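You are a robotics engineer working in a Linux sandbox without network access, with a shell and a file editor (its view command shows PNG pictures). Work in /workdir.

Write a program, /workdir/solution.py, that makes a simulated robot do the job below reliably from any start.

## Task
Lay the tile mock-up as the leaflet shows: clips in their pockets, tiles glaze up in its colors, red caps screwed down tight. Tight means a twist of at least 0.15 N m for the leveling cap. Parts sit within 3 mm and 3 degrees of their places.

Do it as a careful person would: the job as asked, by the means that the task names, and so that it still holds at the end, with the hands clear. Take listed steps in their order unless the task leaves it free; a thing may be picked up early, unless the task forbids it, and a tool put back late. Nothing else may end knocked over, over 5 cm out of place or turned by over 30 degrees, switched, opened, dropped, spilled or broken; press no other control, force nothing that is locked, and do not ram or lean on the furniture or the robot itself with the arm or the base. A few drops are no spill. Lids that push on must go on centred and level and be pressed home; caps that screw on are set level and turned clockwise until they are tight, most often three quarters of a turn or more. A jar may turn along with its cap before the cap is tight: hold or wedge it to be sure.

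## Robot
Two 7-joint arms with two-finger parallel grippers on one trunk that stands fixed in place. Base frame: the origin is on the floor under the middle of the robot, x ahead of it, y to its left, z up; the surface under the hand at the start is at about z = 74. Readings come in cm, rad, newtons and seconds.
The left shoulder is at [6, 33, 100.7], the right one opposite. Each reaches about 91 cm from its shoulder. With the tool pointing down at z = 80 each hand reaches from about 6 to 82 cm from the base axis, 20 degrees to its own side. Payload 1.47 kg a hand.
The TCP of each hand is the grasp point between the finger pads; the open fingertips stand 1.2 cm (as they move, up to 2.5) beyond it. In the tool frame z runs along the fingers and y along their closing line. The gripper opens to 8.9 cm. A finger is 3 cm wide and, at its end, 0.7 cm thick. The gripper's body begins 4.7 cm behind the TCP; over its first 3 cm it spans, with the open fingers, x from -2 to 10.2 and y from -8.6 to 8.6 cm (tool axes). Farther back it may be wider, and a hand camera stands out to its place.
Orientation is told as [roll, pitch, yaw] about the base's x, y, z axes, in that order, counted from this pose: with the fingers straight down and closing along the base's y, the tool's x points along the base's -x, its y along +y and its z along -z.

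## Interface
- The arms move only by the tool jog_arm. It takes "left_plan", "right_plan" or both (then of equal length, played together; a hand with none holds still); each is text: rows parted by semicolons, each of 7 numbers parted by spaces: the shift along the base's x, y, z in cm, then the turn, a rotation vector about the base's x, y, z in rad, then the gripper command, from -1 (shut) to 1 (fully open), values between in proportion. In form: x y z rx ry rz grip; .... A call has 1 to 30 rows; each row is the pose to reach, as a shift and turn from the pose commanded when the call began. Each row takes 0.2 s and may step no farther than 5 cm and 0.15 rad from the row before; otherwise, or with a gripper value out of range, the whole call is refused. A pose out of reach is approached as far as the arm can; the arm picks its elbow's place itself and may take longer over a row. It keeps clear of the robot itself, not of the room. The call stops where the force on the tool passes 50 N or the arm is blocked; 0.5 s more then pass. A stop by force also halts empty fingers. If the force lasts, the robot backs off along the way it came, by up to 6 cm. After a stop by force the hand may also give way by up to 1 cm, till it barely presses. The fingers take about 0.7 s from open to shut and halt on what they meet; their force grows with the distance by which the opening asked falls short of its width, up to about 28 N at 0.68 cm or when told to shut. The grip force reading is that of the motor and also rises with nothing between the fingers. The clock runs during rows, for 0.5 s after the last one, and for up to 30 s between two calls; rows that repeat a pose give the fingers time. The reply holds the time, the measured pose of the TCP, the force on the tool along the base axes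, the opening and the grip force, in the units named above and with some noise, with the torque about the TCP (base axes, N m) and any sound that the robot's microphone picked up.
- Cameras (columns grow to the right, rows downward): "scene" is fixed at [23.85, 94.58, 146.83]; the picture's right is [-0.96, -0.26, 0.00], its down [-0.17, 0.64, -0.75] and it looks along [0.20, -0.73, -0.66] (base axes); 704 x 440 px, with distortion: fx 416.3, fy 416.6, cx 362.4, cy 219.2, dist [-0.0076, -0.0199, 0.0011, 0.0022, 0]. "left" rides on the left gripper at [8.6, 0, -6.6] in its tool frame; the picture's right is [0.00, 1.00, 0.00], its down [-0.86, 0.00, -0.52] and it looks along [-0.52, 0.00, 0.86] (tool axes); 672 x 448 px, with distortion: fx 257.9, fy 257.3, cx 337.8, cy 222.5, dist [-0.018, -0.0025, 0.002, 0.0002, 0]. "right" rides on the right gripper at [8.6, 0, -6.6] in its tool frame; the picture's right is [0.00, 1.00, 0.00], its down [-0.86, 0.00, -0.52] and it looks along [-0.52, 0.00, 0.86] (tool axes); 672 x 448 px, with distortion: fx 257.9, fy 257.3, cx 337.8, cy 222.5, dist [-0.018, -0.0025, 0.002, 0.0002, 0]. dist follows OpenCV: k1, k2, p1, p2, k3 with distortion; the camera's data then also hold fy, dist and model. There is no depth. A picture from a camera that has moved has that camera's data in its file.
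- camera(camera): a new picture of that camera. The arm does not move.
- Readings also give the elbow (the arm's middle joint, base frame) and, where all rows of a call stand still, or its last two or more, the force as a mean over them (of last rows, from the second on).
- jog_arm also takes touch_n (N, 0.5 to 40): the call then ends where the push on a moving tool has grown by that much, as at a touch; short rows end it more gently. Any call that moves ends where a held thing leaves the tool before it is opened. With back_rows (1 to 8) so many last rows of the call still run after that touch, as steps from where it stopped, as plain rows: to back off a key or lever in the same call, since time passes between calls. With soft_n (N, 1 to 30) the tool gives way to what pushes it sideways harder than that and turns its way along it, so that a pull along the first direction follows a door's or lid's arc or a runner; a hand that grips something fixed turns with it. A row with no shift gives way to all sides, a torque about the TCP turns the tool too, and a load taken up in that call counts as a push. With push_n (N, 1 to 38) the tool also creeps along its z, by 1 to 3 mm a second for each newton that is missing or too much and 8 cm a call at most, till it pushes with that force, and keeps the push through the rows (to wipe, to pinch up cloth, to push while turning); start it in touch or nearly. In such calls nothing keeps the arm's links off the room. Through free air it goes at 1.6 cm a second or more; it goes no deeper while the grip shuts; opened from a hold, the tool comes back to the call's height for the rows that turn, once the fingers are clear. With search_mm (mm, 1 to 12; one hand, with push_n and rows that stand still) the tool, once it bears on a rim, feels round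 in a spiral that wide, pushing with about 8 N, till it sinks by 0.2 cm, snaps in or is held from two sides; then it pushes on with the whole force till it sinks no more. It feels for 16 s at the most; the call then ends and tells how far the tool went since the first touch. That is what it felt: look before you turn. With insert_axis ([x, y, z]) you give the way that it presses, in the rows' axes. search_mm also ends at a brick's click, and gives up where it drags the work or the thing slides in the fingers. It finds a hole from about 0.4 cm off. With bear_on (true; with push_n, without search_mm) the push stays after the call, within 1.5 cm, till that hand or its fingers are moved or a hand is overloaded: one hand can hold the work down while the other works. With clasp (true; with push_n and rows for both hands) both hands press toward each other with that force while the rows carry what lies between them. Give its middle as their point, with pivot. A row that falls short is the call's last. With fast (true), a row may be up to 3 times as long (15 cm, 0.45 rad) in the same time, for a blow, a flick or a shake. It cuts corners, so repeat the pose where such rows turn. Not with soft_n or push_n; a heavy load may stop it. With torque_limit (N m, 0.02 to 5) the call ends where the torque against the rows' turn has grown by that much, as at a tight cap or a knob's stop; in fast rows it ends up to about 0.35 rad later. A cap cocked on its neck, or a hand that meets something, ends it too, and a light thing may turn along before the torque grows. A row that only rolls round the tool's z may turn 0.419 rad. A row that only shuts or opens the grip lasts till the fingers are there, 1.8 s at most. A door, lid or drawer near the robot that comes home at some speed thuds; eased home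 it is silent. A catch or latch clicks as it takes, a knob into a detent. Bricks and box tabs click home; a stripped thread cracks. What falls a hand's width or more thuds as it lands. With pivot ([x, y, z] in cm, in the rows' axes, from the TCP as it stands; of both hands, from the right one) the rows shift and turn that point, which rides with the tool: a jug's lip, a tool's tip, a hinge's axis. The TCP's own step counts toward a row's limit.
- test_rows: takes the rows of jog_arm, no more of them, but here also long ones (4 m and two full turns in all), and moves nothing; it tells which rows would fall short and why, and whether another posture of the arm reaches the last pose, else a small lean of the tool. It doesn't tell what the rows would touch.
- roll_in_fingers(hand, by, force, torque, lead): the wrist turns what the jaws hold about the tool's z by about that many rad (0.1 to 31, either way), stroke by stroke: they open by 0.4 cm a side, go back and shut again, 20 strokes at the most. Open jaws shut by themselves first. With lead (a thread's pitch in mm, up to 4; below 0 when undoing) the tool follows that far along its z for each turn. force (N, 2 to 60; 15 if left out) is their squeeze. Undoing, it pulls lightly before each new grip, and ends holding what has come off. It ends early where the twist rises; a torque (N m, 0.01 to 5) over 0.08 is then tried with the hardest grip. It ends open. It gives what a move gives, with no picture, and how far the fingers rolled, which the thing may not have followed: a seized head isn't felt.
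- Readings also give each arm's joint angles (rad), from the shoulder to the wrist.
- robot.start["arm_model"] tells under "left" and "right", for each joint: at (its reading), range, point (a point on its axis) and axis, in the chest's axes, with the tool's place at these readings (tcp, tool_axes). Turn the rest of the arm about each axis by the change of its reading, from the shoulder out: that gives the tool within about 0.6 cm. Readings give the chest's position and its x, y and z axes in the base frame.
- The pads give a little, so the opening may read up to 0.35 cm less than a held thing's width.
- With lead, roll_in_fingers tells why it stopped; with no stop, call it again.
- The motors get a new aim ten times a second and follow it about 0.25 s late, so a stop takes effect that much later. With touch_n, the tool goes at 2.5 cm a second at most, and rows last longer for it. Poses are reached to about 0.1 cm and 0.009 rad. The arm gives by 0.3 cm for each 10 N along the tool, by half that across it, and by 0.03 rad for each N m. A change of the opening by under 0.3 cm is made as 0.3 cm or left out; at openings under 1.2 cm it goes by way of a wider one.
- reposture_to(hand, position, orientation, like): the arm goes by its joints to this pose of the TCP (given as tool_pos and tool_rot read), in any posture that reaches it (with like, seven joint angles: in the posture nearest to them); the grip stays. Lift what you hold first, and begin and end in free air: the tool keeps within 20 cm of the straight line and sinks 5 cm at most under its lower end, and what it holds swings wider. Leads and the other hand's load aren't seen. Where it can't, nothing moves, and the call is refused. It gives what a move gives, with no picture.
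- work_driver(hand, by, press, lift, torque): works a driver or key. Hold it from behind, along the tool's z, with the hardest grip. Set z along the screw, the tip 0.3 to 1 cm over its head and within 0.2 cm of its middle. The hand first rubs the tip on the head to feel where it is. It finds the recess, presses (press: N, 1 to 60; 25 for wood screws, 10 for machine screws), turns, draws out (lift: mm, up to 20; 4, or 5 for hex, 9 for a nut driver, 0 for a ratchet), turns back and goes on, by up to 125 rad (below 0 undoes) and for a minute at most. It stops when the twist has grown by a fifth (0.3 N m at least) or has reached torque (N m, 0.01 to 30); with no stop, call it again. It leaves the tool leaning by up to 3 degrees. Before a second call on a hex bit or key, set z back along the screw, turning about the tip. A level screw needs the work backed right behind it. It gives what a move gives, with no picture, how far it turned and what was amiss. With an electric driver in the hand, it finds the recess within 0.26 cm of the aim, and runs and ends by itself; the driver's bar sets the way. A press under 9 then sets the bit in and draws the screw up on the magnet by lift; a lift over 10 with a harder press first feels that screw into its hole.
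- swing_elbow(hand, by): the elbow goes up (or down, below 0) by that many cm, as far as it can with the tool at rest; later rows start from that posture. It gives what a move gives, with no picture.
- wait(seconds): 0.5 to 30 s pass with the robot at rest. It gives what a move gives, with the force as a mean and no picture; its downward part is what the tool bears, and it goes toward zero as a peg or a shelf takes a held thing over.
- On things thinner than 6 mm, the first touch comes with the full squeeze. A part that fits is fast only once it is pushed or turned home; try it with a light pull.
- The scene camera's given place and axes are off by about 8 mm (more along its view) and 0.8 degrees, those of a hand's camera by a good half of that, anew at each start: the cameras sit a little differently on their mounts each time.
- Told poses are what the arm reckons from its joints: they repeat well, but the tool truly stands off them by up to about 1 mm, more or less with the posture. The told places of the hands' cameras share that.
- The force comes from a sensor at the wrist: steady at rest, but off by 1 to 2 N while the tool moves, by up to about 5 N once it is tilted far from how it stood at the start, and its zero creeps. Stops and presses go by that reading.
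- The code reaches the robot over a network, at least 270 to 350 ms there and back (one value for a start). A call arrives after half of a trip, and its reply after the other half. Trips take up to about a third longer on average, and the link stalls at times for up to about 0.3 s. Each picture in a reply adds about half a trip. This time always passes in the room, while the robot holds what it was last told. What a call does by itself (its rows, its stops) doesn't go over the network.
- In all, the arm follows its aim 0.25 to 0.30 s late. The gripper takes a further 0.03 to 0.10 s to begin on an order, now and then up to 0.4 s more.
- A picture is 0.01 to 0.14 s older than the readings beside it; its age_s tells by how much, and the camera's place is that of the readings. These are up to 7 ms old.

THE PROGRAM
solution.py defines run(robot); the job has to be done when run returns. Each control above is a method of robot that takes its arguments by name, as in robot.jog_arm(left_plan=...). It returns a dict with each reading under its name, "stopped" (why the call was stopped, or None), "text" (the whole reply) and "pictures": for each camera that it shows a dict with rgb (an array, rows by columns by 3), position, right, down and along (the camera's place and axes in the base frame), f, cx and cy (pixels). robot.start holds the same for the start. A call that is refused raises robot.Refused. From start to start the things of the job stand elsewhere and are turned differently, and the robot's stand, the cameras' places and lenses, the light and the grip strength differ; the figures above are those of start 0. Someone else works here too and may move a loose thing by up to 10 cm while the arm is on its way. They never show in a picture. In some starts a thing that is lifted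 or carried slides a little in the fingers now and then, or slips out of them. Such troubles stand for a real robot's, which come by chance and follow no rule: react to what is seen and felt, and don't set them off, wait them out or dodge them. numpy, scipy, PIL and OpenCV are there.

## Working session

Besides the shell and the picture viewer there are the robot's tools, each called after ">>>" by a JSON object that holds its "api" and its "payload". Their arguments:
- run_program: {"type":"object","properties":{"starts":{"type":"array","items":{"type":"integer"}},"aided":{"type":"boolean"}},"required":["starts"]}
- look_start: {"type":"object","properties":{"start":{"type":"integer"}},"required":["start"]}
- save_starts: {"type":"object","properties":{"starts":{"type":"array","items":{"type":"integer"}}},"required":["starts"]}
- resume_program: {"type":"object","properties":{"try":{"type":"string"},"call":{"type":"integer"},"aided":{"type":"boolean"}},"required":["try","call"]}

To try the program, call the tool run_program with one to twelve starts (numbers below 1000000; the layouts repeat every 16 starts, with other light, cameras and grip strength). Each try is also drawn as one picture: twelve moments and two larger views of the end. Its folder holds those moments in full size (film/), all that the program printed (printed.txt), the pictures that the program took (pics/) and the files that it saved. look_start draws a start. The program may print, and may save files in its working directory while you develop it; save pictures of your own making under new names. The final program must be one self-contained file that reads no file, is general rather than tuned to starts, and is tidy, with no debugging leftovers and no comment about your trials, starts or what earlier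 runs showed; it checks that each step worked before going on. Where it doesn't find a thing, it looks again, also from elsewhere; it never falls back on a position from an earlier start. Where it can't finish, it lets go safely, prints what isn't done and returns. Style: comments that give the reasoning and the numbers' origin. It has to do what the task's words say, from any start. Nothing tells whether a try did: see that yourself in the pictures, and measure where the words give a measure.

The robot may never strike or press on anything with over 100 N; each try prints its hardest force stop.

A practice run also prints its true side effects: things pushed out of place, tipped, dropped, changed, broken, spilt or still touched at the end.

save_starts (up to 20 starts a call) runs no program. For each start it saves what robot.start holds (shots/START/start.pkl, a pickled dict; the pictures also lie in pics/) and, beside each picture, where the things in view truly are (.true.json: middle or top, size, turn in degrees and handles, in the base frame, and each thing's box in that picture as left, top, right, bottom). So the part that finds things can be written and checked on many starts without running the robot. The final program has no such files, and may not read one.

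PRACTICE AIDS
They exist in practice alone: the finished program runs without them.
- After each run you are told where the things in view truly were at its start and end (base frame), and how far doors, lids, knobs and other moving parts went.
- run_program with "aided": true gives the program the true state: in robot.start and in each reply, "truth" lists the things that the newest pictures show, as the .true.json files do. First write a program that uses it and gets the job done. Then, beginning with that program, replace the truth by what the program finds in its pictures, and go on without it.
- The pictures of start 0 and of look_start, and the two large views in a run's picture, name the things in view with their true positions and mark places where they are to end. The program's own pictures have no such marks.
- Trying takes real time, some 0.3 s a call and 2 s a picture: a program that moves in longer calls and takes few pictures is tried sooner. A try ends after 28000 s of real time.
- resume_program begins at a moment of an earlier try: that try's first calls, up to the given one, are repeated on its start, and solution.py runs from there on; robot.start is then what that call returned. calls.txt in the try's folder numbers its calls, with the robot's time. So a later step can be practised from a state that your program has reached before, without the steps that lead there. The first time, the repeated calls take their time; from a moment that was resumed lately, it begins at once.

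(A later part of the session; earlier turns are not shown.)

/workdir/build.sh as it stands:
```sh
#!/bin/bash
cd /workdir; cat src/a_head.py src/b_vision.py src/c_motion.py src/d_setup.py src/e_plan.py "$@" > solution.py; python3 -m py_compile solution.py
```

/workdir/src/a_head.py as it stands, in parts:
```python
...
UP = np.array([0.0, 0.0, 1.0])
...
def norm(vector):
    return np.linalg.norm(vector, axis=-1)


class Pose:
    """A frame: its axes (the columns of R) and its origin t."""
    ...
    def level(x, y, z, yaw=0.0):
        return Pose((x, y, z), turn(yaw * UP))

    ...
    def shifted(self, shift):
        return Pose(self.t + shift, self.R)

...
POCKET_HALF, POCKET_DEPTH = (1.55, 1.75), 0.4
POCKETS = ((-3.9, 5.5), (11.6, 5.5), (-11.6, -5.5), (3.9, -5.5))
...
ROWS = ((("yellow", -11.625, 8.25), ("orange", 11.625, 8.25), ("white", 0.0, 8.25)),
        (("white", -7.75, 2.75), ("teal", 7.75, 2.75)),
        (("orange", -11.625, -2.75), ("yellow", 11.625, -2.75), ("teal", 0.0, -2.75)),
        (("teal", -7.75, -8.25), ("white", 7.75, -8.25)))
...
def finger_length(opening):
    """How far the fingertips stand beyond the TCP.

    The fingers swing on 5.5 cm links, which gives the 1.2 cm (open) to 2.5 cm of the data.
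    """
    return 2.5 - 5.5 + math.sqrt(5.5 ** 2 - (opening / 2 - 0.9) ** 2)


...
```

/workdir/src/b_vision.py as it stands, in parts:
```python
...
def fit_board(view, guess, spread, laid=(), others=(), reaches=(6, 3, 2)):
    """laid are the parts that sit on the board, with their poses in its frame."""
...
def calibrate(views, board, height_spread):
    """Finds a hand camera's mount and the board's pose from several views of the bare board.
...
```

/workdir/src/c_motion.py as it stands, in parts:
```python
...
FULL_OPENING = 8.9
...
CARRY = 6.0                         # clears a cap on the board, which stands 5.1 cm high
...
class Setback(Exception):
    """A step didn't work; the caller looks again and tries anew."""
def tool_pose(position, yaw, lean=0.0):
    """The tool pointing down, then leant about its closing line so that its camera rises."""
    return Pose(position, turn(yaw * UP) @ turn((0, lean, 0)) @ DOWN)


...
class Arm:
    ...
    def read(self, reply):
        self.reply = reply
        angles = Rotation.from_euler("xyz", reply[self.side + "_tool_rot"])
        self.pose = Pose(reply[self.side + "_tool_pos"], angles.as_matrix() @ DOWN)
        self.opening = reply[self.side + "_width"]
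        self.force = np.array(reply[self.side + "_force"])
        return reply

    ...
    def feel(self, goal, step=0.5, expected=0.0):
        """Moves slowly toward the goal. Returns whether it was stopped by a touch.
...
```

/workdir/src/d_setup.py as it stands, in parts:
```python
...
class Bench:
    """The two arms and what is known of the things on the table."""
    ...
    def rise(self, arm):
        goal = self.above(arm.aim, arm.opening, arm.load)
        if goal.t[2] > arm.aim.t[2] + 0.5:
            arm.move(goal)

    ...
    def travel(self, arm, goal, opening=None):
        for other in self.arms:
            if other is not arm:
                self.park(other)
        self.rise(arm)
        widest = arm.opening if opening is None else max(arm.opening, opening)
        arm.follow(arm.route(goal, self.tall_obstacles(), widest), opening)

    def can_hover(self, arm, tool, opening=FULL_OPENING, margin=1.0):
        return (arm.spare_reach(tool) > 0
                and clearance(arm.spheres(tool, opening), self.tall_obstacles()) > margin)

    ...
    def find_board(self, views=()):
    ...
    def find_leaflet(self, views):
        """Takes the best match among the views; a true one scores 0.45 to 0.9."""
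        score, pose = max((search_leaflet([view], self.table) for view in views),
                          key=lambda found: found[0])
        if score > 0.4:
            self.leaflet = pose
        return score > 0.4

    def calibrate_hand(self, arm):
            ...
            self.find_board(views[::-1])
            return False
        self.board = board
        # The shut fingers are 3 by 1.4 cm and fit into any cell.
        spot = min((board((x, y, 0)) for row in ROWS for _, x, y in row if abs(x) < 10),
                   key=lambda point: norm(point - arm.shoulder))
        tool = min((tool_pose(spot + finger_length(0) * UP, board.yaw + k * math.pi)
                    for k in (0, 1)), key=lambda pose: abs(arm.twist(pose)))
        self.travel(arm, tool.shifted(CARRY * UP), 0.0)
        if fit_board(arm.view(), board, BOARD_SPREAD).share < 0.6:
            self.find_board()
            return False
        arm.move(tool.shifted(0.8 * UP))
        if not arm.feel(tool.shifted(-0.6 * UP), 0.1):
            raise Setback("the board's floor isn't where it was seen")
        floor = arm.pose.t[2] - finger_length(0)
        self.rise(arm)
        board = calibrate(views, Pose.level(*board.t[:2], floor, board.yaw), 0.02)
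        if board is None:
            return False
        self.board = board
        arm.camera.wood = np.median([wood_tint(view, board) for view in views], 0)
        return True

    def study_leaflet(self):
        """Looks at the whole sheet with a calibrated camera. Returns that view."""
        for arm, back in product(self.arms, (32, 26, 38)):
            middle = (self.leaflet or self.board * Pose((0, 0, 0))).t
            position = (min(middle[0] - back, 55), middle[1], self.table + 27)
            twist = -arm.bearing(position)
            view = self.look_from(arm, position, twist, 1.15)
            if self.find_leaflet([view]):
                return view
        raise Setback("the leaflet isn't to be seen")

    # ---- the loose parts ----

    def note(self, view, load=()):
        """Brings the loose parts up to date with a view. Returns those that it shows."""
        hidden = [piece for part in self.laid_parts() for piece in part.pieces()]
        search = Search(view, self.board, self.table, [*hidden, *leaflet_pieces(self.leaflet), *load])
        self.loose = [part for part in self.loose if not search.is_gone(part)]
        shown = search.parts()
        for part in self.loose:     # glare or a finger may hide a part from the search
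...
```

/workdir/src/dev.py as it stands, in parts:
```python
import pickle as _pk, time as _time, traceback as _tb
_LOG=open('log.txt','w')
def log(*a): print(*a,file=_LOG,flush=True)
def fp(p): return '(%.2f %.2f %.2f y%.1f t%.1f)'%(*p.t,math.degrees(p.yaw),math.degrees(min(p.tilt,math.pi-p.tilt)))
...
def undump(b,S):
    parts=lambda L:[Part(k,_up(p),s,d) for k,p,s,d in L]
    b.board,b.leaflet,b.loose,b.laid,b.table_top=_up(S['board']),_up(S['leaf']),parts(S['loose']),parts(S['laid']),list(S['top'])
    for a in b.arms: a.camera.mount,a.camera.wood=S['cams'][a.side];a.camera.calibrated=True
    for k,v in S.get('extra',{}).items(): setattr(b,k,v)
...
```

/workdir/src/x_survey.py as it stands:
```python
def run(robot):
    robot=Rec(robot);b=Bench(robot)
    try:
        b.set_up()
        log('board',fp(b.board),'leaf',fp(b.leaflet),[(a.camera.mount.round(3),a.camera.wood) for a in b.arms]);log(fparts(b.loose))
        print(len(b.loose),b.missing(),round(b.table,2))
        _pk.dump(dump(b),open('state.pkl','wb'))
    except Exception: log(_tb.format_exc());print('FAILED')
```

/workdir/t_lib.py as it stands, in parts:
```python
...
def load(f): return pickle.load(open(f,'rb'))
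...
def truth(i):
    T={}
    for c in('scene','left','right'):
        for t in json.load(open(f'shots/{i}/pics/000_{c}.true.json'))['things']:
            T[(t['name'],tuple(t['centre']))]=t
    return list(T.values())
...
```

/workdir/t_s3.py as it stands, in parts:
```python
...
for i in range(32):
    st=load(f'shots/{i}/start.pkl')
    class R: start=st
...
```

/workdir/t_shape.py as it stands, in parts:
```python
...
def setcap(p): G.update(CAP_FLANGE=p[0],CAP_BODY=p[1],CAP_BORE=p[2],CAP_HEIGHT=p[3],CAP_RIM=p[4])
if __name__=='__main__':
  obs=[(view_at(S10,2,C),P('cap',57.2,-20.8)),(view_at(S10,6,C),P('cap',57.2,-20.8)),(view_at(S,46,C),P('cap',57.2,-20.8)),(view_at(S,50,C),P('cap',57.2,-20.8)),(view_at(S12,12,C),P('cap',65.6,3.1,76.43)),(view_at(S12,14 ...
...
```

View /workdir/v/a.png

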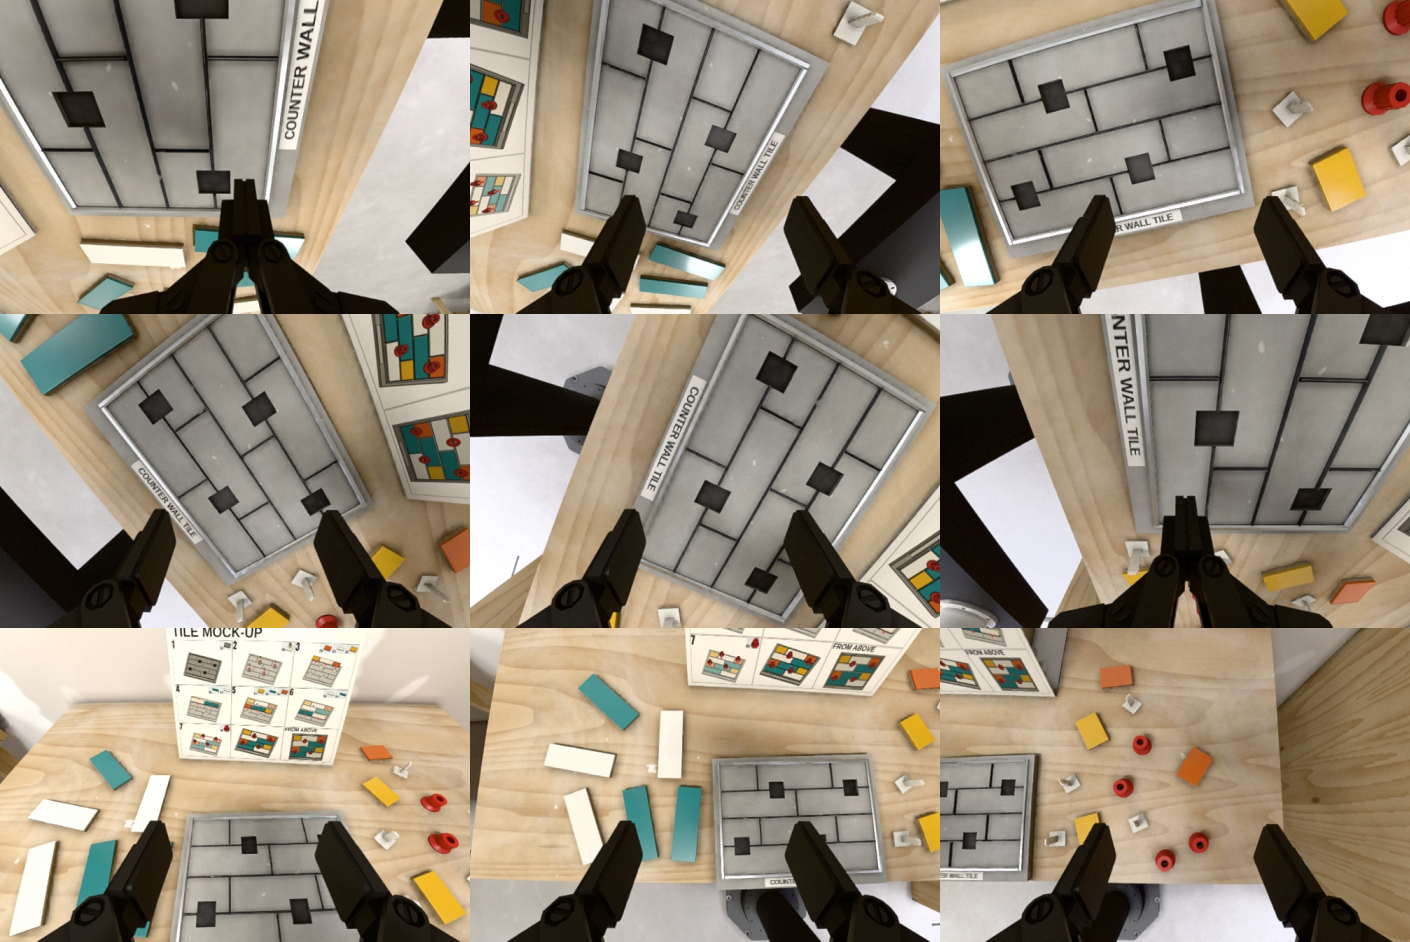

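```bash
cd /workdir && python3 - <<'E'
s=open('src/d_setup.py').read()
old=s[s.index("        self.travel(arm, tool.shifted(CARRY * UP), 0.0)\n"):s.index("        board = calibrate(views, Pose.level(*board.t[:2], floor")]
new='''        self.travel(arm, tool.shifted(CARRY * UP), 0.0)
        touched = arm.feel(tool.shifted(-0.6 * UP), 0.25)
        floor = arm.pose.t[2] - finger_length(0)
        self.rise(arm)
        # Had the board been moved meanwhile, the fingers might have met a rib.
        view = arm.view()
        fit = fit_board(view, board, (0.3, 0.3, 0.3, 0, 0, 0.01))
        if not touched or fit.share < 0.7 or norm((fit.pose.t - board.t)[:2]) > 0.6:
            self.find_board([view])
            return False
'''
s=s.replace(old,new)
old=s[s.index("    def study_leaflet"):s.index("    # ---- the loose parts ----")]
new='''    def study_leaflet(self):
        """Looks at the whole sheet with a calibrated camera. Returns that view."""
        x, y, _ = (self.leaflet or self.board.shifted((20, 0, 0))).t
        for (back, height, lean), arm in product(
                ((32, 27, 1.15), (26, 27, 1.1), (38, 24, 1.0), (22, 20, 1.0)), self.arms):
            tool = tool_pose((min(x - back, 55), y, self.table + height), math.pi, lean)
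            if self.can_hover(arm, tool, margin=3):
                self.travel(arm, tool, FULL_OPENING)
                view = arm.view()
                if self.find_leaflet([view]):
                    return view
        raise Setback("the leaflet isn't to be seen")

'''
s=s.replace(old,new)
open('src/d_setup.py','w').write(s)
E
./build.sh src/dev.py src/x_survey.py
```

```text
(no output)
```

>>> {"api": "run_program", "payload": {"starts": [3,6,8,9,10,11,12,13,14,15]}}

```text
start 3: the program ran to its end; ended at 152 s after 63 calls; force stops 0; side effects: none; picture: runs/016_start3/film.png
truly, at the start (base frame, cm): mock-up board middle [47.4, 15.0, 74.9], turned -90.0 degrees; half tile middle [67.2, -10.4, 74.5], turned 120.0 degrees; wall tile middle [59.6, 59.8, 74.5], turned 44.0 degrees; half tile middle [41.8, -22.0, 74.5], turned -134.0 degrees; wall tile middle [59.1, 39.1, 74.5], turned -5.0 degrees; wall tile middle [39.1, 48.9, 74.5], turned 4.0 degrees; half tile middle [64.2, -35.9, 74.5], turned -160.0 degrees; wall tile middle [38.2, 39.6, 74.5], turned 12.0 degrees; half tile middle [84.5, -14.9, 74.5], turned -30.0 degrees; wall tile middle [66.3, 47.5, 74.5], turned 2.0 degrees; wall tile middle [43.0, 63.7, 74.5], turned -14.0 degrees; leveling clip middle [43.4, -13.3, 75.9], turned -82.0 degrees; leveling clip middle [52.5, -20.4, 75.9], turned 37.0 degrees; leveling clip middle [57.6, -12.4, 75.9], turned 63.0 degrees; leveling clip middle [65.1, 5.5, 75.9], turned -69.0 degrees; leveling cap middle [34.4, -31.9, 75.3], turned -147.0 degrees
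truly, at the end (base frame, cm): mock-up board middle [47.4, 15.0, 74.9], turned -90.0 degrees; half tile middle [67.2, -10.4, 74.5], turned 120.0 degrees; wall tile middle [59.6, 59.8, 74.5], turned 44.0 degrees; half tile middle [41.8, -22.0, 74.5], turned -134.0 degrees; wall tile middle [59.1, 39.1, 74.5], turned -5.0 degrees; wall tile middle [39.1, 48.9, 74.5], turned 4.0 degrees; half tile middle [64.2, -35.9, 74.5], turned -160.0 degrees; wall tile middle [38.2, 39.6, 74.5], turned 12.0 degrees; half tile middle [84.5, -14.9, 74.5], turned -30.0 degrees; wall tile middle [66.3, 47.5, 74.5], turned 2.0 degrees; wall tile middle [43.0, 63.7, 74.5], turned -14.0 degrees; leveling clip middle [43.4, -13.3, 75.9], turned -82.0 degrees; leveling clip middle [52.5, -20.4, 75.9], turned 37.0 degrees; leveling clip middle [57.6, -12.4, 75.9], turned 63.0 degrees; leveling clip middle [65.1, 5.5, 75.9], turned -69.0 degrees; leveling cap middle [34.4, -31.9, 75.3], turned -147.0 degrees
18 [] 74.06

start 6: the program ran to its end; ended at 79 s after 36 calls; force stops 0; side effects: none; picture: runs/016_start6/film.png
truly, at the start (base frame, cm): mock-up board middle [59.3, 14.7, 74.9], turned -88.0 degrees; half tile middle [47.7, -14.3, 74.5], turned 16.0 degrees; wall tile middle [62.9, 61.2, 74.5], turned -100.0 degrees; half tile middle [82.9, -18.0, 74.5], turned 97.0 degrees; wall tile middle [66.5, 41.4, 74.5], turned -1.0 degrees; wall tile middle [49.5, 47.4, 74.5], turned 12.0 degrees; half tile middle [61.9, -36.1, 74.5], turned 149.0 degrees; wall tile middle [49.6, 37.7, 74.5], turned -4.0 degrees; half tile middle [69.7, -13.4, 74.5], turned -152.0 degrees; wall tile middle [76.5, 55.8, 74.5], turned -133.0 degrees; wall tile middle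 [49.0, 58.9, 74.5], turned 21.0 degrees; leveling clip middle [58.0, -9.3, 75.9], turned 32.0 degrees; leveling clip middle [76.1, -21.9, 75.9], turned 144.0 degrees; leveling clip middle [49.8, -24.2, 75.9], turned 25.0 degrees; leveling clip middle [46.3, -7.3, 75.9], turned -177.0 degrees; leveling cap middle [42.3, -30.1, 75.3], turned -12.0 degrees
truly, at the end (base frame, cm): mock-up board middle [59.3, 14.7, 74.9], turned -88.0 degrees; half tile middle [47.7, -14.3, 74.5], turned 16.0 degrees; wall tile middle [62.9, 61.2, 74.5], turned -100.0 degrees; half tile middle [82.9, -18.0, 74.5], turned 97.0 degrees; wall tile middle [66.5, 41.4, 74.5], turned -1.0 degrees; wall tile middle [49.5, 47.4, 74.5], turned 12.0 degrees; half tile middle [61.9, -36.1, 74.5], turned 149.0 degrees; wall tile middle [49.6, 37.7, 74.5], turned -4.0 degrees; half tile middle [69.7, -13.4, 74.5], turned -152.0 degrees; wall tile middle [76.5, 55.8, 74.5], turned -133.0 degrees; wall tile middle [49.0, 58.9, 74.5], turned 21.0 degrees; leveling clip middle [58.0, -9.3, 75.9], turned 32.0 degrees; leveling clip middle [76.1, -21.9, 75.9], turned 144.0 degrees; leveling clip middle [49.8, -24.2, 75.9], turned 25.0 degrees; leveling clip middle [46.3, -7.3, 75.9], turned -177.0 degrees; leveling cap middle [42.3, -30.1, 75.3], turned -12.0 degrees
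18 [] 74.02

start 8: the program ran to its end; ended at 149 s after 63 calls; force stops 0; side effects: none; picture: runs/016_start8/film.png
truly, at the start (base frame, cm): mock-up board middle [43.2, 6.0, 74.9], turned -90.0 degrees; half tile middle [61.2, -18.6, 74.5], turned -53.0 degrees; wall tile middle [62.2, 57.3, 74.5], turned -172.0 degrees; half tile middle [33.1, -19.0, 74.5], turned 82.0 degrees; wall tile middle [60.7, 29.3, 74.5], turned 8.0 degrees; wall tile middle [39.3, 35.6, 74.5], turned -1.0 degrees; half tile middle [43.9, -44.1, 74.5], turned -108.0 degrees; wall tile middle [41.6, 28.1, 74.5], turned 6.0 degrees; half tile middle [41.1, -29.3, 74.5], turned 74.0 degrees; wall tile middle [60.0, 39.7, 74.5], turned -14.0 degrees; wall tile middle [41.7, 52.1, 74.5], turned 50.0 degrees; leveling clip middle [56.1, -26.8, 75.9], turned -12.0 degrees; leveling clip middle [66.4, -9.0, 75.9], turned 136.0 degrees; leveling clip middle [71.5, -46.0, 75.9], turned 64.0 degrees; leveling clip middle [71.6, -31.8, 75.9], turned 122.0 degrees; leveling cap middle [33.7, -37.7, 75.3], turned -89.0 degrees
truly, at the end (base frame, cm): mock-up board middle [43.2, 6.0, 74.9], turned -90.0 degrees; half tile middle [61.2, -18.6, 74.5], turned -53.0 degrees; wall tile middle [62.2, 57.3, 74.5], turned -172.0 degrees; half tile middle [33.1, -19.0, 74.5], turned 82.0 degrees; wall tile middle [60.7, 29.3, 74.5], turned 8.0 degrees; wall tile middle [39.3, 35.6, 74.5], turned -1.0 degrees; half tile middle [43.9, -44.1, 74.5], turned -108.0 degrees; wall tile middle [41.6, 28.1, 74.5], turned 6.0 degrees; half tile middle [41.1, -29.3, 74.5], turned 74.0 degrees; wall tile middle [60.0, 39.7, 74.5], turned -14.0 degrees; wall tile middle [41.7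, 52.1, 74.5], turned 50.0 degrees; leveling clip middle [56.1, -26.8, 75.9], turned -12.0 degrees; leveling clip middle [66.4, -9.0, 75.9], turned 136.0 degrees; leveling clip middle [71.5, -46.0, 75.9], turned 64.0 degrees; leveling clip middle [71.6, -31.8, 75.9], turned 122.0 degrees; leveling cap middle [33.7, -37.7, 75.3], turned -89.0 degrees
19 [] 74.04

start 9: the program ran to its end; ended at 85 s after 36 calls; force stops 0; side effects: none; picture: runs/016_start9/film.png
truly, at the start (base frame, cm): mock-up board middle [57.2, 0.2, 74.9], turned -92.0 degrees; half tile middle [51.9, -36.9, 74.5], turned -30.0 degrees; wall tile middle [84.3, 46.8, 74.5], turned 176.0 degrees; half tile middle [54.6, -46.2, 74.5], turned -12.0 degrees; wall tile middle [70.5, 24.4, 74.5], turned -4.0 degrees; wall tile middle [52.4, 35.1, 74.5], turned -27.0 degrees; half tile middle [58.0, -23.8, 74.5], turned 179.0 degrees; wall tile middle [51.9, 24.1, 74.5], turned 5.0 degrees; half tile middle [68.8, -23.7, 74.5], turned -27.0 degrees; wall tile middle [78.6, 35.0, 74.5], turned -166.0 degrees; wall tile middle [61.7, 50.8, 74.5], turned -120.0 degrees; leveling clip middle [63.7, -51.1, 75.9], turned 109.0 degrees; leveling clip middle [72.5, -49.0, 75.9], turned 50.0 degrees; leveling clip middle [86.8, -36.0, 75.9], turned 124.0 degrees; leveling clip middle [70.7, -38.6, 75.9], turned 110.0 degrees; leveling cap middle [42.5, -37.9, 75.3], turned -176.0 degrees
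truly, at the end (base frame, cm): mock-up board middle [57.2, 0.2, 74.9], turned -92.0 degrees; half tile middle [51.9, -36.9, 74.5], turned -30.0 degrees; wall tile middle [84.3, 46.8, 74.5], turned 176.0 degrees; half tile middle [54.6, -46.2, 74.5], turned -12.0 degrees; wall tile middle [70.5, 24.4, 74.5], turned -4.0 degrees; wall tile middle [52.4, 35.1, 74.5], turned -27.0 degrees; half tile middle [58.0, -23.8, 74.5], turned 179.0 degrees; wall tile middle [51.9, 24.1, 74.5], turned 5.0 degrees; half tile middle [68.8, -23.7, 74.5], turned -27.0 degrees; wall tile middle [78.6, 35.0, 74.5], turned -166.0 degrees; wall tile middle [61.7, 50.8, 74.5], turned -120.0 degrees; leveling clip middle [63.7, -51.1, 75.9], turned 109.0 degrees; leveling clip middle [72.5, -49.0, 75.9], turned 50.0 degrees; leveling clip middle [86.8, -36.0, 75.9], turned 124.0 degrees; leveling clip middle [70.7, -38.6, 75.9], turned 110.0 degrees; leveling cap middle [42.5, -37.9, 75.3], turned -176.0 degrees
18 [] 73.97

start 10: the program ran to its end; ended at 130 s after 54 calls; force stops 0; side effects: none; picture: runs/016_start10/film.png
truly, at the start (base frame, cm): mock-up board middle [55.2, 15.0, 74.9], turned -99.0 degrees; half tile middle [77.8, -14.8, 74.5], turned 98.0 degrees; wall tile middle [62.6, 61.7, 74.5], turned 35.0 degrees; half tile middle [50.4, -10.5, 74.5], turned 83.0 degrees; wall tile middle [59.7, 39.9, 74.5], turned 3.0 degrees; wall tile middle [45.1, 47.6, 74.5], turned -3.0 degrees; half tile middle [68.4, -21.4, 74.5], turned 56.0 degrees; wall tile middle [42.7, 39.6, 74.5], turned 175.0 degrees; half tile middle [62.5, -10.8, 74.5], turned 158.0 degrees; wall tile middle [64.0, 49.4, 74.5], turned -14.0 degrees; wall tile middle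 [48.1, 62.6, 74.5], turned -100.0 degrees; leveling clip middle [56.7, -21.5, 75.9], turned -164.0 degrees; leveling clip middle [63.1, -32.2, 75.9], turned -161.0 degrees; leveling clip middle [50.9, -23.2, 75.9], turned 144.0 degrees; leveling clip middle [44.9, -20.8, 75.9], turned 41.0 degrees; leveling cap middle [40.3, -14.0, 75.3], turned 79.0 degrees
truly, at the end (base frame, cm): mock-up board middle [55.2, 15.0, 74.9], turned -99.0 degrees; half tile middle [77.8, -14.8, 74.5], turned 98.0 degrees; wall tile middle [62.6, 61.7, 74.5], turned 35.0 degrees; half tile middle [50.4, -10.5, 74.5], turned 83.0 degrees; wall tile middle [59.7, 39.9, 74.5], turned 3.0 degrees; wall tile middle [45.1, 47.6, 74.5], turned -3.0 degrees; half tile middle [68.4, -21.4, 74.5], turned 56.0 degrees; wall tile middle [42.7, 39.6, 74.5], turned 175.0 degrees; half tile middle [62.5, -10.8, 74.5], turned 158.0 degrees; wall tile middle [64.0, 49.4, 74.5], turned -14.0 degrees; wall tile middle [48.1, 62.6, 74.5], turned -100.0 degrees; leveling clip middle [56.7, -21.5, 75.9], turned -164.0 degrees; leveling clip middle [63.1, -32.2, 75.9], turned -161.0 degrees; leveling clip middle [50.9, -23.2, 75.9], turned 144.0 degrees; leveling clip middle [44.9, -20.8, 75.9], turned 41.0 degrees; leveling cap middle [40.3, -14.0, 75.3], turned 79.0 degrees
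18 [] 74.03

start 11: the program ran to its end; ended at 150 s after 63 calls; force stops 0; side effects: none; picture: runs/016_start11/film.png
truly, at the start (base frame, cm): mock-up board middle [43.9, 18.2, 74.9], turned -88.0 degrees; half tile middle [77.6, -10.3, 74.5], turned 14.0 degrees; wall tile middle [78.5, 57.2, 74.5], turned -44.0 degrees; half tile middle [67.1, 13.9, 74.5], turned 131.0 degrees; wall tile middle [56.9, 41.9, 74.5], turned 6.0 degrees; wall tile middle [41.2, 53.2, 74.5], turned -1.0 degrees; half tile middle [60.3, -12.6, 74.5], turned 3.0 degrees; wall tile middle [37.6, 41.1, 74.5], turned 5.0 degrees; half tile middle [63.6, -0.8, 74.5], turned 74.0 degrees; wall tile middle [55.9, 58.0, 74.5], turned 108.0 degrees; wall tile middle [39.2, 63.8, 74.5], turned 155.0 degrees; leveling clip middle [47.6, -16.7, 75.9], turned -94.0 degrees; leveling clip middle [43.5, -26.8, 75.9], turned -80.0 degrees; leveling clip middle [35.4, -23.3, 75.9], turned 2.0 degrees; leveling clip middle [61.6, -29.7, 75.9], turned -32.0 degrees; leveling cap middle [29.5, -4.4, 75.3], turned -150.0 degrees
truly, at the end (base frame, cm): mock-up board middle [43.9, 18.2, 74.9], turned -88.0 degrees; half tile middle [77.6, -10.3, 74.5], turned 14.0 degrees; wall tile middle [78.5, 57.2, 74.5], turned -44.0 degrees; half tile middle [67.1, 13.9, 74.5], turned 131.0 degrees; wall tile middle [56.9, 41.9, 74.5], turned 6.0 degrees; wall tile middle [41.2, 53.2, 74.5], turned -1.0 degrees; half tile middle [60.3, -12.6, 74.5], turned 3.0 degrees; wall tile middle [37.6, 41.1, 74.5], turned 5.0 degrees; half tile middle [63.6, -0.8, 74.5], turned 74.0 degrees; wall tile middle [55.9, 58.0, 74.5], turned 108.0 degrees; wall tile middle [39.2, 63.8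, 74.5], turned 155.0 degrees; leveling clip middle [47.6, -16.7, 75.9], turned -94.0 degrees; leveling clip middle [43.5, -26.8, 75.9], turned -80.0 degrees; leveling clip middle [35.4, -23.3, 75.9], turned 2.0 degrees; leveling clip middle [61.6, -29.7, 75.9], turned -32.0 degrees; leveling cap middle [29.5, -4.4, 75.3], turned -150.0 degrees
19 [] 74.02

start 12: the program ran to its end; ended at 115 s after 52 calls; force stops 0; side effects: none; picture: runs/016_start12/film.png
truly, at the start (base frame, cm): mock-up board middle [59.3, 1.9, 74.9], turned 91.0 degrees; half tile middle [65.5, -36.4, 74.5], turned -49.0 degrees; wall tile middle [60.8, 46.9, 74.5], turned 78.0 degrees; half tile middle [47.7, -45.7, 74.5], turned 109.0 degrees; wall tile middle [50.6, 25.2, 74.5], turned 4.0 degrees; wall tile middle [42.3, 32.9, 74.5], turned -1.0 degrees; half tile middle [47.9, -24.3, 74.5], turned 72.0 degrees; wall tile middle [38.3, 6.6, 74.5], turned -79.0 degrees; half tile middle [77.9, -41.0, 74.5], turned -45.0 degrees; wall tile middle [69.4, 26.1, 74.5], turned 10.0 degrees; wall tile middle [43.9, 50.6, 74.5], turned -73.0 degrees; leveling clip middle [65.6, -50.9, 75.9], turned 82.0 degrees; leveling clip middle [71.3, -26.9, 75.9], turned -148.0 degrees; leveling clip middle [41.1, -33.0, 75.9], turned 112.0 degrees; leveling clip middle [79.6, -29.3, 75.9], turned -19.0 degrees; leveling cap middle [39.4, -6.0, 75.3], turned -35.0 degrees
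truly, at the end (base frame, cm): mock-up board middle [57.2, 4.0, 74.9], turned 91.0 degrees; wall tile middle [60.8, 46.9, 74.5], turned 78.0 degrees; half tile middle [47.7, -45.7, 74.5], turned 109.0 degrees; wall tile middle [50.6, 25.2, 74.5], turned 4.0 degrees; wall tile middle [42.3, 32.9, 74.5], turned -1.0 degrees; half tile middle [47.9, -24.3, 74.5], turned 72.0 degrees; wall tile middle [38.3, 6.6, 74.5], turned -79.0 degrees; wall tile middle [69.4, 26.1, 74.5], turned 10.0 degrees; wall tile middle [43.9, 50.6, 74.5], turned -73.0 degrees; leveling clip middle [41.1, -33.0, 75.9], turned 112.0 degrees; leveling cap middle [39.4, -6.0, 75.3], turned -35.0 degrees; leveling cap middle [56.5, -33.8, 75.3], turned 138.0 degrees; leveling cap middle [56.2, -21.3, 75.3], turned -64.0 degrees
18 [] 74.01

start 13: the program ran to its end; ended at 102 s after 43 calls; force stops 0; side effects: none; picture: runs/016_start13/film.png
truly, at the start (base frame, cm): mock-up board middle [55.1, 9.5, 74.9], turned -87.0 degrees; half tile middle [89.4, -22.5, 74.5], turned -56.0 degrees; wall tile middle [80.3, 50.2, 74.5], turned -79.0 degrees; half tile middle [49.1, -28.7, 74.5], turned -153.0 degrees; wall tile middle [67.1, 35.9, 74.5], turned -18.0 degrees; wall tile middle [49.8, 42.8, 74.5], turned 4.0 degrees; half tile middle [74.3, -17.5, 74.5], turned -31.0 degrees; wall tile middle [47.4, 32.1, 74.5], turned -1.0 degrees; half tile middle [62.8, -15.5, 74.5], turned 152.0 degrees; wall tile middle [77.7, 6.6, 74.5], turned 80.0 degrees; wall tile middle [53.7, 58.1, 74.5], turned 41.0 degrees; leveling clip middle [62.9, -29.2, 75.9], turned 169.0 degrees; leveling clip middle [77.7, -41.5, 75.9], turned -175.0 degrees; leveling clip middle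 [49.8, -36.5, 75.9], turned 59.0 degrees; leveling clip middle [77.2, -9.2, 75.9], turned 163.0 degrees; leveling cap middle [49.4, -18.6, 75.3], turned 44.0 degrees
truly, at the end (base frame, cm): mock-up board middle [55.1, 9.5, 74.9], turned -87.0 degrees; half tile middle [89.4, -22.5, 74.5], turned -56.0 degrees; wall tile middle [80.3, 50.2, 74.5], turned -79.0 degrees; half tile middle [49.1, -28.7, 74.5], turned -153.0 degrees; wall tile middle [67.1, 35.9, 74.5], turned -18.0 degrees; wall tile middle [49.8, 42.8, 74.5], turned 4.0 degrees; half tile middle [74.3, -17.5, 74.5], turned -31.0 degrees; wall tile middle [47.4, 32.1, 74.5], turned -1.0 degrees; half tile middle [62.8, -15.5, 74.5], turned 152.0 degrees; wall tile middle [77.7, 6.6, 74.5], turned 80.0 degrees; wall tile middle [53.7, 58.1, 74.5], turned 41.0 degrees; leveling clip middle [62.9, -29.2, 75.9], turned 169.0 degrees; leveling clip middle [77.7, -41.5, 75.9], turned -175.0 degrees; leveling clip middle [49.8, -36.5, 75.9], turned 59.0 degrees; leveling clip middle [77.2, -9.2, 75.9], turned 163.0 degrees; leveling cap middle [49.4, -18.6, 75.3], turned 44.0 degrees
18 [] 74.02

start 14: the program ran to its end; ended at 91 s after 36 calls; force stops 0; side effects: none; picture: runs/016_start14/film.png
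truly, at the start (base frame, cm): mock-up board middle [62.1, 9.7, 74.9], turned 89.0 degrees; half tile middle [71.7, -21.9, 74.5], turned 8.0 degrees; wall tile middle [68.0, 51.5, 74.5], turned 0.0 degrees; half tile middle [43.9, -13.9, 74.5], turned -174.0 degrees; wall tile middle [79.4, 36.6, 74.5], turned 138.0 degrees; wall tile middle [64.0, 39.0, 74.5], turned -82.0 degrees; half tile middle [85.2, -36.5, 74.5], turned 74.0 degrees; wall tile middle [51.3, 40.1, 74.5], turned 94.0 degrees; half tile middle [76.0, -40.9, 74.5], turned -11.0 degrees; wall tile middle [65.4, 62.3, 74.5], turned 41.0 degrees; wall tile middle [48.5, 59.6, 74.5], turned 149.0 degrees; leveling clip middle [52.2, -29.0, 75.9], turned -61.0 degrees; leveling clip middle [61.3, -39.3, 75.9], turned -144.0 degrees; leveling clip middle [62.4, -26.0, 75.9], turned 69.0 degrees; leveling clip middle [52.9, -35.4, 75.9], turned 118.0 degrees; leveling cap middle [53.3, -14.8, 75.3], turned 124.0 degrees
truly, at the end (base frame, cm): mock-up board middle [62.1, 9.7, 74.9], turned 89.0 degrees; half tile middle [71.7, -21.9, 74.5], turned 8.0 degrees; wall tile middle [68.0, 51.5, 74.5], turned 0.0 degrees; half tile middle [43.9, -13.9, 74.5], turned -174.0 degrees; wall tile middle [79.4, 36.6, 74.5], turned 138.0 degrees; wall tile middle [64.0, 39.0, 74.5], turned -82.0 degrees; half tile middle [85.2, -36.5, 74.5], turned 74.0 degrees; wall tile middle [51.3, 40.1, 74.5], turned 94.0 degrees; half tile middle [76.0, -40.9, 74.5], turned -11.0 degrees; wall tile middle [65.4, 62.3, 74.5], turned 41.0 degrees; wall tile middle [48.5, 59.6, 74.5], turned 149.0 degrees; leveling clip middle [52.2, -29.0, 75.9], turned -61.0 degrees; leveling clip middle [61.3, -39.3, 75.9], turned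 -144.0 degrees; leveling clip middle [62.4, -26.0, 75.9], turned 69.0 degrees; leveling clip middle [52.9, -35.4, 75.9], turned 118.0 degrees; leveling cap middle [53.3, -14.8, 75.3], turned 124.0 degrees
18 [] 74.02

start 15: the program ran to its end; ended at 156 s after 63 calls; force stops 0; side effects: none; picture: runs/016_start15/film.png
truly, at the start (base frame, cm): mock-up board middle [42.4, 10.0, 74.9], turned -90.0 degrees; half tile middle [33.5, -42.3, 74.5], turned -128.0 degrees; wall tile middle [52.9, 55.4, 74.5], turned 42.0 degrees; half tile middle [47.2, -12.5, 74.5], turned -3.0 degrees; wall tile middle [51.4, 34.7, 74.5], turned 170.0 degrees; wall tile middle [33.9, 41.2, 74.5], turned -163.0 degrees; half tile middle [47.3, -21.8, 74.5], turned 158.0 degrees; wall tile middle [32.5, 31.3, 74.5], turned -2.0 degrees; half tile middle [53.2, -32.5, 74.5], turned -113.0 degrees; wall tile middle [56.2, 44.3, 74.5], turned -1.0 degrees; wall tile middle [32.2, 61.8, 74.5], turned 53.0 degrees; leveling clip middle [59.0, -22.6, 75.9], turned 141.0 degrees; leveling clip middle [34.3, -15.5, 75.9], turned -23.0 degrees; leveling clip middle [59.8, -7.3, 75.9], turned 12.0 degrees; leveling clip middle [39.1, -21.4, 75.9], turned -165.0 degrees; leveling cap middle [23.5, -14.4, 75.3], turned 116.0 degrees
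truly, at the end (base frame, cm): mock-up board middle [42.4, 10.0, 74.9], turned -90.0 degrees; half tile middle [33.5, -42.3, 74.5], turned -128.0 degrees; wall tile middle [52.9, 55.4, 74.5], turned 42.0 degrees; half tile middle [47.2, -12.5, 74.5], turned -3.0 degrees; wall tile middle [51.4, 34.7, 74.5], turned 170.0 degrees; wall tile middle [33.9, 41.2, 74.5], turned -163.0 degrees; half tile middle [47.3, -21.8, 74.5], turned 158.0 degrees; wall tile middle [32.5, 31.3, 74.5], turned -2.0 degrees; half tile middle [53.2, -32.5, 74.5], turned -113.0 degrees; wall tile middle [56.2, 44.3, 74.5], turned -1.0 degrees; wall tile middle [32.2, 61.8, 74.5], turned 53.0 degrees; leveling clip middle [59.0, -22.6, 75.9], turned 141.0 degrees; leveling clip middle [34.3, -15.5, 75.9], turned -23.0 degrees; leveling clip middle [59.8, -7.3, 75.9], turned 12.0 degrees; leveling clip middle [39.1, -21.4, 75.9], turned -165.0 degrees; leveling cap middle [23.5, -14.4, 75.3], turned 116.0 degrees
19 [] 74.03
```

```bash
cd /workdir && mkdir -p st && for i in 0 1 2 4 5 7; do cp runs/015_start$i/state.pkl st/$i.pkl; done; for i in 3 6 8 9 10 11 12 13 14 15; do cp runs/016_start$i/state.pkl st/$i.pkl; done
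cat > t_plan.py <<'E'
from t_lib import *
exec(open('src/d_setup.py').read()+open('src/e_plan.py').read()+open('src/dev.py').read().replace("open('log.txt','w')","sys.stdout"))
def make(i):
    class R: start=load(f'shots/{i}/start.pkl')
    b=Bench(R);undump(b,load(f'st/{i}.pkl'))
    return b
def steps():
    for x,y in POCKETS: yield 'clip',Pose((x,y,-POCKET_DEPTH))
    for row in ROWS:
        for k,x,y in row: yield k,Pose((x,y,0))
    for x,y in POCKETS: yield 'cap',Pose((x,y,1.0))
if __name__=='__main__':
  for i in range(16):
    b=make(i);T=truth(i);errs=[]
    for p in b.loose:
        c=min(T,key=lambda t:norm(np.array(t['centre'][:2])-p.pose.t[:2]));d=norm(np.array(c['centre'][:2])-p.pose.t[:2])
        if d>3 and p.kind!='cap' or p.score<.7: print('  odd',p.kind,fp(p.pose),round(p.score,2),round(p.distance))
        elif d<3: errs.append(d)
    print(i,'board',fp(b.board),'leaf',fp(b.leaflet),'err med %.2f max %.2f'%(np.median(errs),max(errs)))
E
python3 t_plan.py
```

```text
0 board (45.21 6.62 75.38 y-89.1 t0.0) leaf (68.35 7.35 73.98 y-7.8 t0.0) err med 0.06 max 0.10
1 board (53.00 15.02 75.40 y-89.8 t0.0) leaf (79.90 23.40 74.00 y-1.1 t0.0) err med 0.07 max 0.21
2 board (51.68 8.54 75.43 y-91.8 t0.0) leaf (76.65 12.95 74.03 y4.4 t0.0) err med 0.14 max 0.39
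3 board (48.09 15.03 75.46 y-89.9 t0.0) leaf (71.00 19.00 74.06 y-2.0 t0.0) err med 0.10 max 0.28
4 board (50.78 4.59 75.43 y83.7 t0.0) leaf (70.75 12.20 74.03 y2.1 t0.0) err med 0.15 max 0.54
5 board (52.90 9.95 75.38 y-90.0 t0.0) leaf (80.00 4.40 73.98 y-2.6 t0.0) err med 0.14 max 0.25
6 board (59.96 14.75 75.42 y-88.1 t0.0) leaf (79.55 16.80 74.02 y-1.6 t0.0) err med 0.17 max 0.42
7 board (42.95 -0.08 75.38 y-90.3 t0.0) leaf (72.00 3.50 73.98 y4.9 t0.0) err med 0.09 max 0.27
  odd white (16.17 -62.77 74.04 y47.7 t0.0) 0.51 51
8 board (43.89 5.93 75.44 y-90.1 t0.0) leaf (71.30 -3.85 74.04 y-0.1 t0.0) err med 0.11 max 0.27
9 board (57.76 0.05 75.37 y-92.1 t0.0) leaf (83.20 -5.70 73.97 y2.8 t0.0) err med 0.07 max 0.22
10 board (55.76 14.90 75.43 y-99.1 t0.0) leaf (80.25 17.70 74.03 y2.2 t0.0) err med 0.14 max 0.25
  odd clip (31.03 24.23 74.02 y2.2 t0.0) 0.49 44
11 board (44.53 18.32 75.42 y-87.8 t0.0) leaf (75.75 23.70 74.02 y-5.0 t0.0) err med 0.08 max 0.12
12 board (56.53 3.94 75.41 y90.8 t0.0) leaf (74.90 -0.50 74.01 y0.8 t0.0) err med 0.17 max 0.36
13 board (55.75 9.64 75.42 y-86.5 t0.0) leaf (85.90 7.50 74.02 y3.2 t0.0) err med 0.11 max 0.16
14 board (61.53 9.84 75.42 y89.6 t0.0) leaf (79.45 3.50 74.02 y-1.9 t0.0) err med 0.19 max 0.33
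  odd white (20.73 49.53 74.03 y90.2 t0.0) 0.5 51
15 board (42.94 10.07 75.43 y-90.0 t0.0) leaf (69.80 20.15 74.03 y-9.1 t0.0) err med 0.11 max 0.21
```

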